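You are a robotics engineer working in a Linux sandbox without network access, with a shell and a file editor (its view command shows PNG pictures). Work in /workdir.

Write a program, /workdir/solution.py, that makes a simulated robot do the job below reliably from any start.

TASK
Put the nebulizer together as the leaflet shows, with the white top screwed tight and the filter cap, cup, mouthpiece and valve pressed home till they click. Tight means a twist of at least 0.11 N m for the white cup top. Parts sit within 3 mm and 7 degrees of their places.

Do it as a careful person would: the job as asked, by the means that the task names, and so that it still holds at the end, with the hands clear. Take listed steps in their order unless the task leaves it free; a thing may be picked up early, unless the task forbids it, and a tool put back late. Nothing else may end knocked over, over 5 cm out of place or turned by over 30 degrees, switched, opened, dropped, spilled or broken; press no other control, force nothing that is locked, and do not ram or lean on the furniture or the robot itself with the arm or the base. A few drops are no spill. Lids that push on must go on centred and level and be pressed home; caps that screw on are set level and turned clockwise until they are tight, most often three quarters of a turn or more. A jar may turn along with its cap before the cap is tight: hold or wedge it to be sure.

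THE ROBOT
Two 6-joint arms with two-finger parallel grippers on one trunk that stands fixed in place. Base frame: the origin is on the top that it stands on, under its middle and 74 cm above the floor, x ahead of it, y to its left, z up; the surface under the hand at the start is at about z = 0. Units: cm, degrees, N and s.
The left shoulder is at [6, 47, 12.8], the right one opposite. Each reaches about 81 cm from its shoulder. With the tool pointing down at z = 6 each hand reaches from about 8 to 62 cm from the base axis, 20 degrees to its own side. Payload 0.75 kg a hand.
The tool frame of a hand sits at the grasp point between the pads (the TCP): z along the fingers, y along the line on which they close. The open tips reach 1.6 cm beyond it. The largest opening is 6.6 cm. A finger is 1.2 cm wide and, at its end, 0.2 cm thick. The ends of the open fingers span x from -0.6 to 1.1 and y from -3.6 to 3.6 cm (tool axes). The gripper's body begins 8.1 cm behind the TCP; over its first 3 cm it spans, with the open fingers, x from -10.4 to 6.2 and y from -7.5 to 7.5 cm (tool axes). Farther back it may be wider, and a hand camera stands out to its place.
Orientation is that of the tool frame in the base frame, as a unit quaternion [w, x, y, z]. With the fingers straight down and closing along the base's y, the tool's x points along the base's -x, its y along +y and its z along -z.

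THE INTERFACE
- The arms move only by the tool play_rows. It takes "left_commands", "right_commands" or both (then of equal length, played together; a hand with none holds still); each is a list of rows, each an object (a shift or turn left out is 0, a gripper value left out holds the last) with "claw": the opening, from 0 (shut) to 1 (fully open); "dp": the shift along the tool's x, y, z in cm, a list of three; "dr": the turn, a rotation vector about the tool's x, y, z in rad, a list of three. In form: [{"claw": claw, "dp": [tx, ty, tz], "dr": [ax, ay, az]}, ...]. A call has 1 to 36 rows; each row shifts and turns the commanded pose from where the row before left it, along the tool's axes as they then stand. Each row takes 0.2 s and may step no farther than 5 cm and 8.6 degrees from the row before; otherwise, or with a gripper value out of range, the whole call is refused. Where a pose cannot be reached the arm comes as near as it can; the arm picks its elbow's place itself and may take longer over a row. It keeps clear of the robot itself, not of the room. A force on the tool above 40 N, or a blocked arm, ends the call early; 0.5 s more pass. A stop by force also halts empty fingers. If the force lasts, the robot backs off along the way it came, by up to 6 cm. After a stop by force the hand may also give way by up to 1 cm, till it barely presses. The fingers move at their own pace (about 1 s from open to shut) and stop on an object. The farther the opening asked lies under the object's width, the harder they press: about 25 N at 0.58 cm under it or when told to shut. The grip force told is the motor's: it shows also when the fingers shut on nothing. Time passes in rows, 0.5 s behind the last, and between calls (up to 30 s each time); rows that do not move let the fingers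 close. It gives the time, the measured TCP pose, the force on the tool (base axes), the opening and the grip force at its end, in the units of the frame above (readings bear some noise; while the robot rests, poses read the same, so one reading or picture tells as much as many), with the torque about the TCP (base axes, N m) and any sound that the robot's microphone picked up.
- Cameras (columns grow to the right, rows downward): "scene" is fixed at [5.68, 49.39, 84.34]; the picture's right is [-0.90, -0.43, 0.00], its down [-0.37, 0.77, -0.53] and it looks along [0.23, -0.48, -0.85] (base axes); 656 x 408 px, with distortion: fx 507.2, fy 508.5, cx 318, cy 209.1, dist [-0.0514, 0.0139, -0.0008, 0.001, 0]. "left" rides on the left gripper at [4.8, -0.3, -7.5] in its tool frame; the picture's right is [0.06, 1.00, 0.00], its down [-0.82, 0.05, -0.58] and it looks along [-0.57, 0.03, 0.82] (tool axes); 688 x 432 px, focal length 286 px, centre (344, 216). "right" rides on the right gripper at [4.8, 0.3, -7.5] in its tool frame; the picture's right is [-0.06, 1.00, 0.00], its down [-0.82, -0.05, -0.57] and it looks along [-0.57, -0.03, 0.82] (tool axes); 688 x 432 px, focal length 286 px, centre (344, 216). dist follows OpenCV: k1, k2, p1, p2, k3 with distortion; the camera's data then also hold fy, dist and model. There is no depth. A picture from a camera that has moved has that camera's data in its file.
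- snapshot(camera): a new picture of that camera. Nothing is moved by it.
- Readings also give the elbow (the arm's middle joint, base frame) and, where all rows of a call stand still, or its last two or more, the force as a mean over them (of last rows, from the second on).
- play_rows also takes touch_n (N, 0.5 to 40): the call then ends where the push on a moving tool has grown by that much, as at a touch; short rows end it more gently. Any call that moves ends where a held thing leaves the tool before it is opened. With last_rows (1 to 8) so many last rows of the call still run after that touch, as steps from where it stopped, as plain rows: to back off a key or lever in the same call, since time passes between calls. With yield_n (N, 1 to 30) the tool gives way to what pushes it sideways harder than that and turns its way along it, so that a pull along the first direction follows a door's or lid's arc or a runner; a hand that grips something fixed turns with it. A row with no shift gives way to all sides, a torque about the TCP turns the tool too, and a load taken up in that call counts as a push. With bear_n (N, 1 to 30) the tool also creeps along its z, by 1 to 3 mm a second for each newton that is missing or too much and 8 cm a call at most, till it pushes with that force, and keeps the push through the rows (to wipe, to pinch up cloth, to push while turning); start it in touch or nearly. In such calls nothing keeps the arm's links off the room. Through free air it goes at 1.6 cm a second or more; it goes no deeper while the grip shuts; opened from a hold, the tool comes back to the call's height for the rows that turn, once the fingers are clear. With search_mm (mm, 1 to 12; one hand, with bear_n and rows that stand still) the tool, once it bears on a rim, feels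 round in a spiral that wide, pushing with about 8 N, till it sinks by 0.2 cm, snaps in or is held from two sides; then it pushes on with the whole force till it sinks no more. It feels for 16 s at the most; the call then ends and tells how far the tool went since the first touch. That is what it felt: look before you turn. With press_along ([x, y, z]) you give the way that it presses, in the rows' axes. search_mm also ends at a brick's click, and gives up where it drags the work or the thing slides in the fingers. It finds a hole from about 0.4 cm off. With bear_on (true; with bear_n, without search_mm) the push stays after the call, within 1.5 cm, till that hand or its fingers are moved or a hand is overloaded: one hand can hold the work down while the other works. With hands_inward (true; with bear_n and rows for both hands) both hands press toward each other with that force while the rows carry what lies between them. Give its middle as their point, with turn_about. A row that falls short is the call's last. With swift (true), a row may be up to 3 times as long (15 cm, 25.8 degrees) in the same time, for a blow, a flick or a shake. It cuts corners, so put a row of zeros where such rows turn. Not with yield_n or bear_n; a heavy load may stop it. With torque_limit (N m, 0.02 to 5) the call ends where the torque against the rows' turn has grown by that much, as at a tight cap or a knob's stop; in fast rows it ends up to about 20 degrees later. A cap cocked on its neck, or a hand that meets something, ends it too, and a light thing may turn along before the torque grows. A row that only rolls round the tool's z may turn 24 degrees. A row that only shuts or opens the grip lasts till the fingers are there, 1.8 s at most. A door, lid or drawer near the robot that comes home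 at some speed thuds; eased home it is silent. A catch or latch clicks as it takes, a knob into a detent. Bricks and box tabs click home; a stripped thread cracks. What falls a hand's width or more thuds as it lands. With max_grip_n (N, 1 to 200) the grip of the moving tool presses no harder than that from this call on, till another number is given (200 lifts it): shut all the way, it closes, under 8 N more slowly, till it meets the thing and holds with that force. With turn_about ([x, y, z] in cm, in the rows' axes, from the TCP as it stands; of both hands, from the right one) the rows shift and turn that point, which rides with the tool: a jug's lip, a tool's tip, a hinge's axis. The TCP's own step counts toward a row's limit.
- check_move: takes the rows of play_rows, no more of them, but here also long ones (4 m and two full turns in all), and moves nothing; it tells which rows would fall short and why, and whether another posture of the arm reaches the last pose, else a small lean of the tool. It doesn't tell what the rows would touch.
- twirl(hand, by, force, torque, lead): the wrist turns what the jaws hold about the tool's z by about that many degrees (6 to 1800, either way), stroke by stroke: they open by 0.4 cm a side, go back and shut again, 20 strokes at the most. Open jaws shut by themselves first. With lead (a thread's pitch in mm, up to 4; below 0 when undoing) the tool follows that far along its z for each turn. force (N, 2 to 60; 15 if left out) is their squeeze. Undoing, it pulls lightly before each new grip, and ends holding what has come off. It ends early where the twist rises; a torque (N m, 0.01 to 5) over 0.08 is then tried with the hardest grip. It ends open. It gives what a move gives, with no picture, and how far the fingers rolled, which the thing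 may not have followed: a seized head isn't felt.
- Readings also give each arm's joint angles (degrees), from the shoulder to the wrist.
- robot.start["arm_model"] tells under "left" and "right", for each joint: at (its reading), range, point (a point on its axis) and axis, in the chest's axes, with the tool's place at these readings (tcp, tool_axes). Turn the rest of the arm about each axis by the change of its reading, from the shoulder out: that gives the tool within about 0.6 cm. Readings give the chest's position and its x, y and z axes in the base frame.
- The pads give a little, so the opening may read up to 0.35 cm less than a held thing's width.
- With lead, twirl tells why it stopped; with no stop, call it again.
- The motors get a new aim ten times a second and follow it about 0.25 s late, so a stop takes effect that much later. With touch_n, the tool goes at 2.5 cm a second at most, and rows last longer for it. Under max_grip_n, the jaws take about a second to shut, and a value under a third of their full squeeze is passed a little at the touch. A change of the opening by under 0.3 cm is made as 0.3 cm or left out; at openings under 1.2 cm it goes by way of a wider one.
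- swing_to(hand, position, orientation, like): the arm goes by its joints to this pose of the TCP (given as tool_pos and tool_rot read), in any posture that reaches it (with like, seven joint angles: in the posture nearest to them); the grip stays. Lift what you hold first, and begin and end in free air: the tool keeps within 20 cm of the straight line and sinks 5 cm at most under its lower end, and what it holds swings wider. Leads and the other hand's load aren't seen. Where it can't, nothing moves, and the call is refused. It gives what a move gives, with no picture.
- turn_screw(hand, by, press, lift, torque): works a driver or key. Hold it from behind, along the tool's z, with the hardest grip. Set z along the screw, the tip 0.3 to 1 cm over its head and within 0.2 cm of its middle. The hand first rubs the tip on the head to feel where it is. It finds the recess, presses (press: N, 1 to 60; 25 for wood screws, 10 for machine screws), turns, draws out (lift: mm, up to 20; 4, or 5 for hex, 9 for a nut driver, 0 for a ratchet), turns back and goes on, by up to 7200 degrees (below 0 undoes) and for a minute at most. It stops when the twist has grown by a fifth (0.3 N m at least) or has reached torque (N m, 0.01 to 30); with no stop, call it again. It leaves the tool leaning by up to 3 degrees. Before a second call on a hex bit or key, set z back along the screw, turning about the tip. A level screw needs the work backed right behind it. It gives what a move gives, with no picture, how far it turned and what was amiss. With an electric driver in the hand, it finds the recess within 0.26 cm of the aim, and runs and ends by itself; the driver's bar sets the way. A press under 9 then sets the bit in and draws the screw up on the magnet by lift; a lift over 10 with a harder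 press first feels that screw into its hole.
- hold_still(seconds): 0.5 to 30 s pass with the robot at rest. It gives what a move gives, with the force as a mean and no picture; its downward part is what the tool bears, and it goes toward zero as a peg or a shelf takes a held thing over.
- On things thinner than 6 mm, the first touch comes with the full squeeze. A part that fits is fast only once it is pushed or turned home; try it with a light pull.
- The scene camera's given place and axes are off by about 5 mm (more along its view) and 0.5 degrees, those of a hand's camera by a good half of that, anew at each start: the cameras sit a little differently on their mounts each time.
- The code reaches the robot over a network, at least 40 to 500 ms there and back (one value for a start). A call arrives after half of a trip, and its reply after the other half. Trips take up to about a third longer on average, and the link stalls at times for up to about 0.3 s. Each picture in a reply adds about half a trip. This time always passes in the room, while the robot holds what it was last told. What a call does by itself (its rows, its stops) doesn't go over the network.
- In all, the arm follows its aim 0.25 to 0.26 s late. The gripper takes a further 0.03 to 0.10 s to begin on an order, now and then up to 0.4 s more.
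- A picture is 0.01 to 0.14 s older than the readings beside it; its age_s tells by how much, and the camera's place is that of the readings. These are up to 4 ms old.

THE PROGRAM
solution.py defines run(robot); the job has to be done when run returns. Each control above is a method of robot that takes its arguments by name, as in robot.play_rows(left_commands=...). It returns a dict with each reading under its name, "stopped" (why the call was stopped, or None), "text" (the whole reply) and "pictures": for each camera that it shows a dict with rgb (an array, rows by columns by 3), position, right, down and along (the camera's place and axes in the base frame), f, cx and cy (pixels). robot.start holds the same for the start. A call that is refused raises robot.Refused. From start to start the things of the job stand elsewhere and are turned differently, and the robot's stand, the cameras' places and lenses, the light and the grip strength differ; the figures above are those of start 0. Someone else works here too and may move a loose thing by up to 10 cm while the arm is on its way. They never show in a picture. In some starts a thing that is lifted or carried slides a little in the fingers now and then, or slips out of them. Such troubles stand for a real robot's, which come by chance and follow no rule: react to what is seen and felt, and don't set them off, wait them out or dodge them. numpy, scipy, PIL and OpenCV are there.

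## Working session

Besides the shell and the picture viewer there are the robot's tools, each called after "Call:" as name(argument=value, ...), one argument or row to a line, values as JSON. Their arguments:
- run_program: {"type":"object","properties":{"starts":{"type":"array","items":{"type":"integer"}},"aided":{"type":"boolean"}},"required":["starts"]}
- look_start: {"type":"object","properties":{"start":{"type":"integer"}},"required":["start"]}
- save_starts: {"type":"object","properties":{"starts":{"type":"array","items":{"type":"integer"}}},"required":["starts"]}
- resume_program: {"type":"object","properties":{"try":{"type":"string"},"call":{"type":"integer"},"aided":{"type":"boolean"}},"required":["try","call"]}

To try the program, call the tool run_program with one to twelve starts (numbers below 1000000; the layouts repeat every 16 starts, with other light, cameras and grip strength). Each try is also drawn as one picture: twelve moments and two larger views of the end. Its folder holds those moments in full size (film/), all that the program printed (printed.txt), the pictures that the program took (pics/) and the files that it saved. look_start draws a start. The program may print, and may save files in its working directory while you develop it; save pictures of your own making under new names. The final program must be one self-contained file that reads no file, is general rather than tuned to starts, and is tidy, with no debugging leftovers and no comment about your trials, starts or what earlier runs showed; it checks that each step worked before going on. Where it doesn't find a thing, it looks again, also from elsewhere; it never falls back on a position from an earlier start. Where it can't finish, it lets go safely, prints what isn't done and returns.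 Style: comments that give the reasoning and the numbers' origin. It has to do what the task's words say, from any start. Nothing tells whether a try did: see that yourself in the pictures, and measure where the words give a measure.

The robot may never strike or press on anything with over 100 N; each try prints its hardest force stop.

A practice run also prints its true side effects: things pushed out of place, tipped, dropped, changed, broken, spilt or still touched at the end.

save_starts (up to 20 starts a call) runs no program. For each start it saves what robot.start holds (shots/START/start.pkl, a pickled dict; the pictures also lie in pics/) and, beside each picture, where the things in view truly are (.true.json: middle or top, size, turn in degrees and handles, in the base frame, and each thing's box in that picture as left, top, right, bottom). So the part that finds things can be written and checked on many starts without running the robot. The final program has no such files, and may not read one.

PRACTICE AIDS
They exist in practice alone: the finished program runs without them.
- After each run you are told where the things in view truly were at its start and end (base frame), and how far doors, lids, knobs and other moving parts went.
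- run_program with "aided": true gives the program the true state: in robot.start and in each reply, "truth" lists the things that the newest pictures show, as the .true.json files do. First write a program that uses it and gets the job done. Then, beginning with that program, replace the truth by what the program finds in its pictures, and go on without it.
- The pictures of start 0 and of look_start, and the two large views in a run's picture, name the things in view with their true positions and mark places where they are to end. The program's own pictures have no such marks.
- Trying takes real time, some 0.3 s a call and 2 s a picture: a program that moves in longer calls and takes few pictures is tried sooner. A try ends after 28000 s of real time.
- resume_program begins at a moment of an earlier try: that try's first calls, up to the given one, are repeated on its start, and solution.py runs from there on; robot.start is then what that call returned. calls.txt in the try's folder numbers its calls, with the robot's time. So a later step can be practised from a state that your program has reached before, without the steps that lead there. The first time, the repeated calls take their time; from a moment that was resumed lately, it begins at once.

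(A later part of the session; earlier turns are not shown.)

View /workdir/runs/050_start268/film.png

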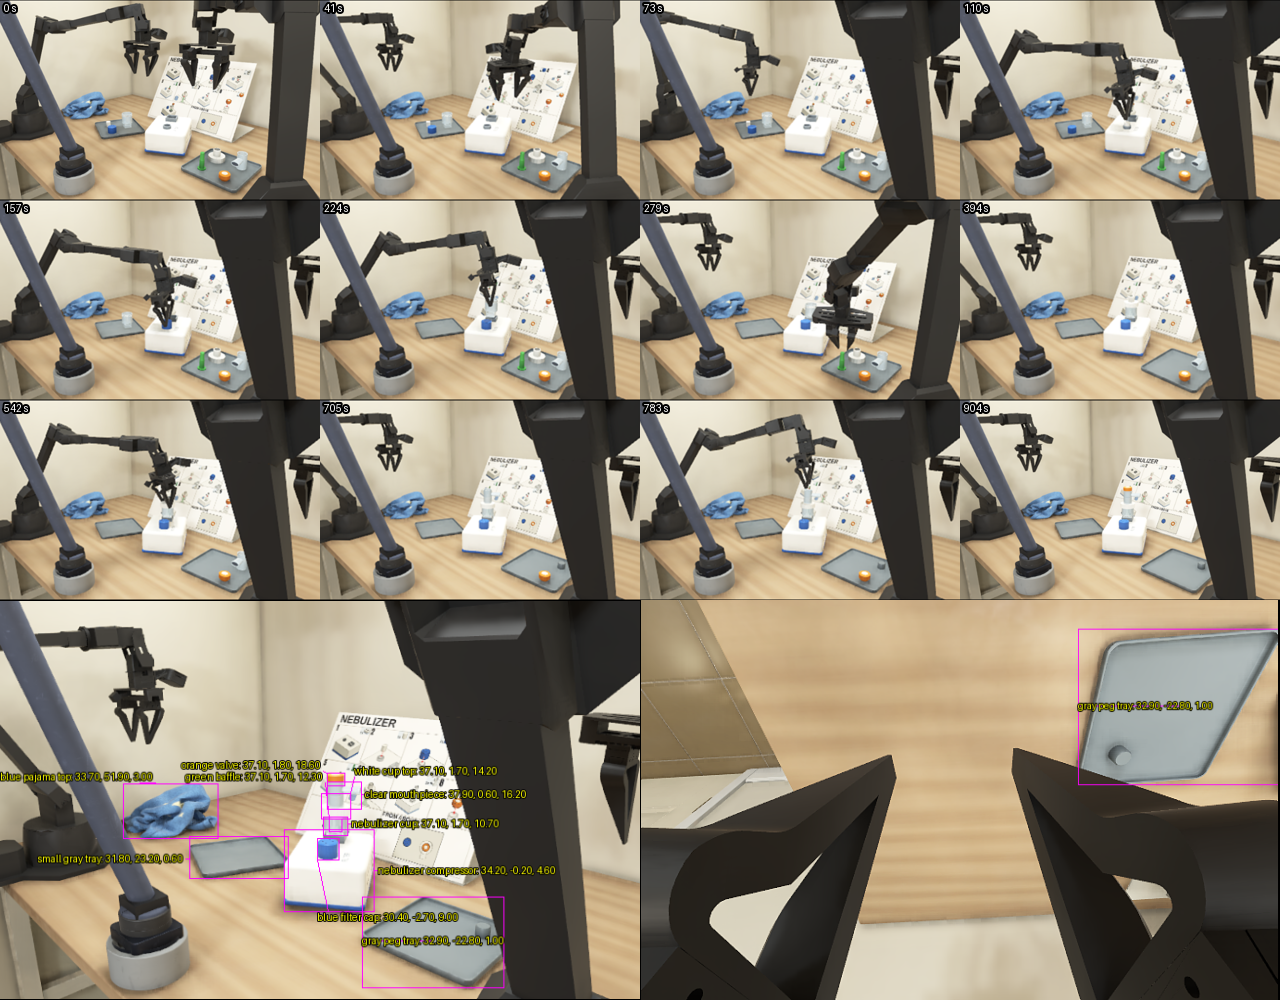

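View /workdir/runs/050_start273/film.png

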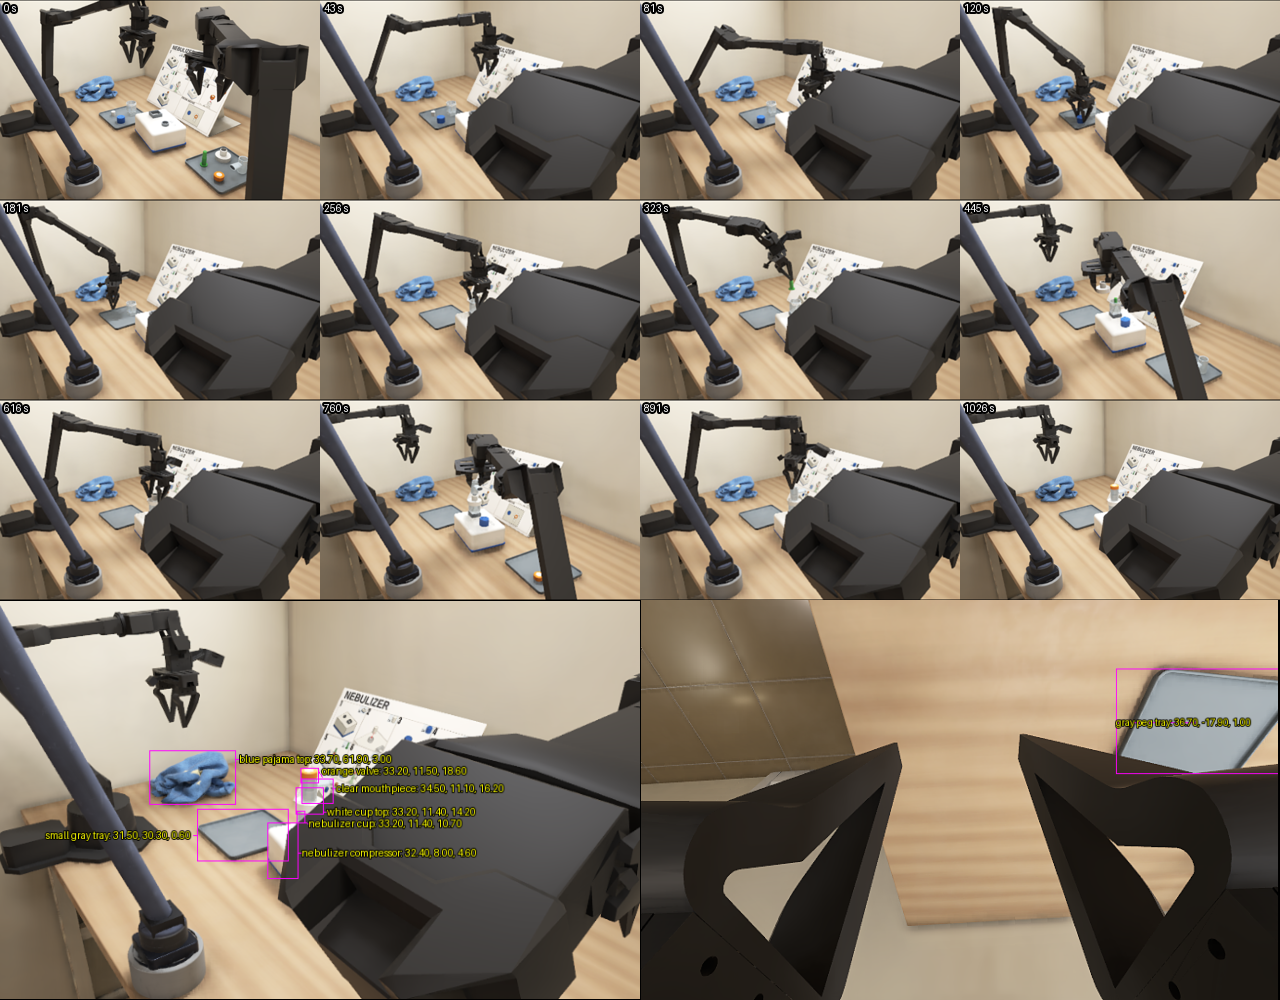

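View /workdir/runs/050_start270/film.png

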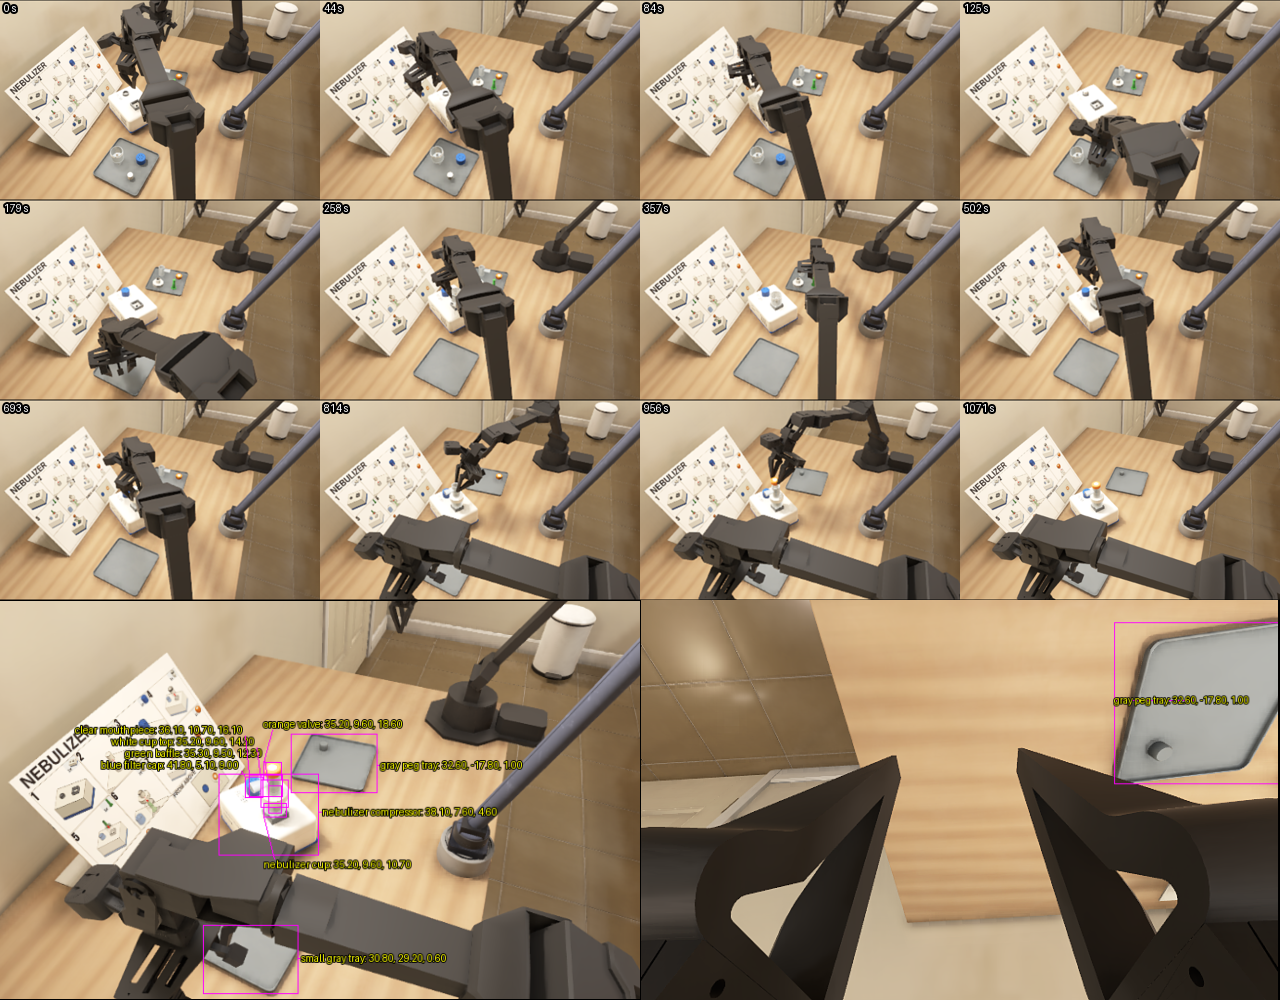

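```bash
cd /workdir && python3 -m py_compile solution.py && echo compiles; for d in runs/050_start*; do cmp -s solution.py $d/solution.py && echo -n "same " || echo -n "DIFF "; done; echo; grep -nE "open\(|pickle|imread|imwrite|np\.load|np\.save|truth|DEV|sleep" solution.py | head; echo ---; grep -nE "^import|^from" solution.py; echo ---; grep -niE "\b(trial|earlier run|start [0-9]+|runs? showed|practice)\b" solution.py | head; echo ---; sed -n 1,40p solution.py
```

```text
compiles
same same same same same same same same same same same same 
---
7:from these fits both where the things stand and how each arm's readings err. The same
15:import copy
16:from collections import namedtuple
17:from contextlib import suppress
18:from functools import partial
19:from itertools import product
21:import cv2
22:import numpy as np
23:from scipy.spatial.transform import Rotation
---
---
"""Puts the nebulizer together in the leaflet's order: air filter, filter cap, cup,
baffle, white top, mouthpiece and valve.

The parts fit with a millimetre or two of play, while the fingertips lie several
millimetres and degrees from where they are read. So the work goes by the hand cameras.
Models of the things are laid on the edges in each picture, and a Kalman filter learns
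from these fits both where the things stand and how each arm's readings err. The same
pictures tell how a part lies in the fingers, and whether anything has been moved.

A part counts as home once the pictures show it on its seat and, if it has to be fast,
its click was heard or its tight twist was felt. Till then the step is tried again from
wherever the part has got to.
"""

import copy
from collections import namedtuple
from contextlib import suppress
from functools import partial
from itertools import product

import cv2
import numpy as np
from scipy.spatial.transform import Rotation

UP = np.array([0.0, 0.0, 1.0])


# --------------------------------------------------------------------------
# Geometry. Poses are 4 x 4 matrices; lengths are in cm, angles in degrees.
# --------------------------------------------------------------------------

def shift(x, y, z):
    pose = np.eye(4)
    pose[:3, 3] = x, y, z
    return pose


def turn(axis, degrees):
    """A turn about "x", "y" or "z"."""
    i, j = {"x": (1, 2), "y": (2, 0), "z": (0, 1)}[axis]
```

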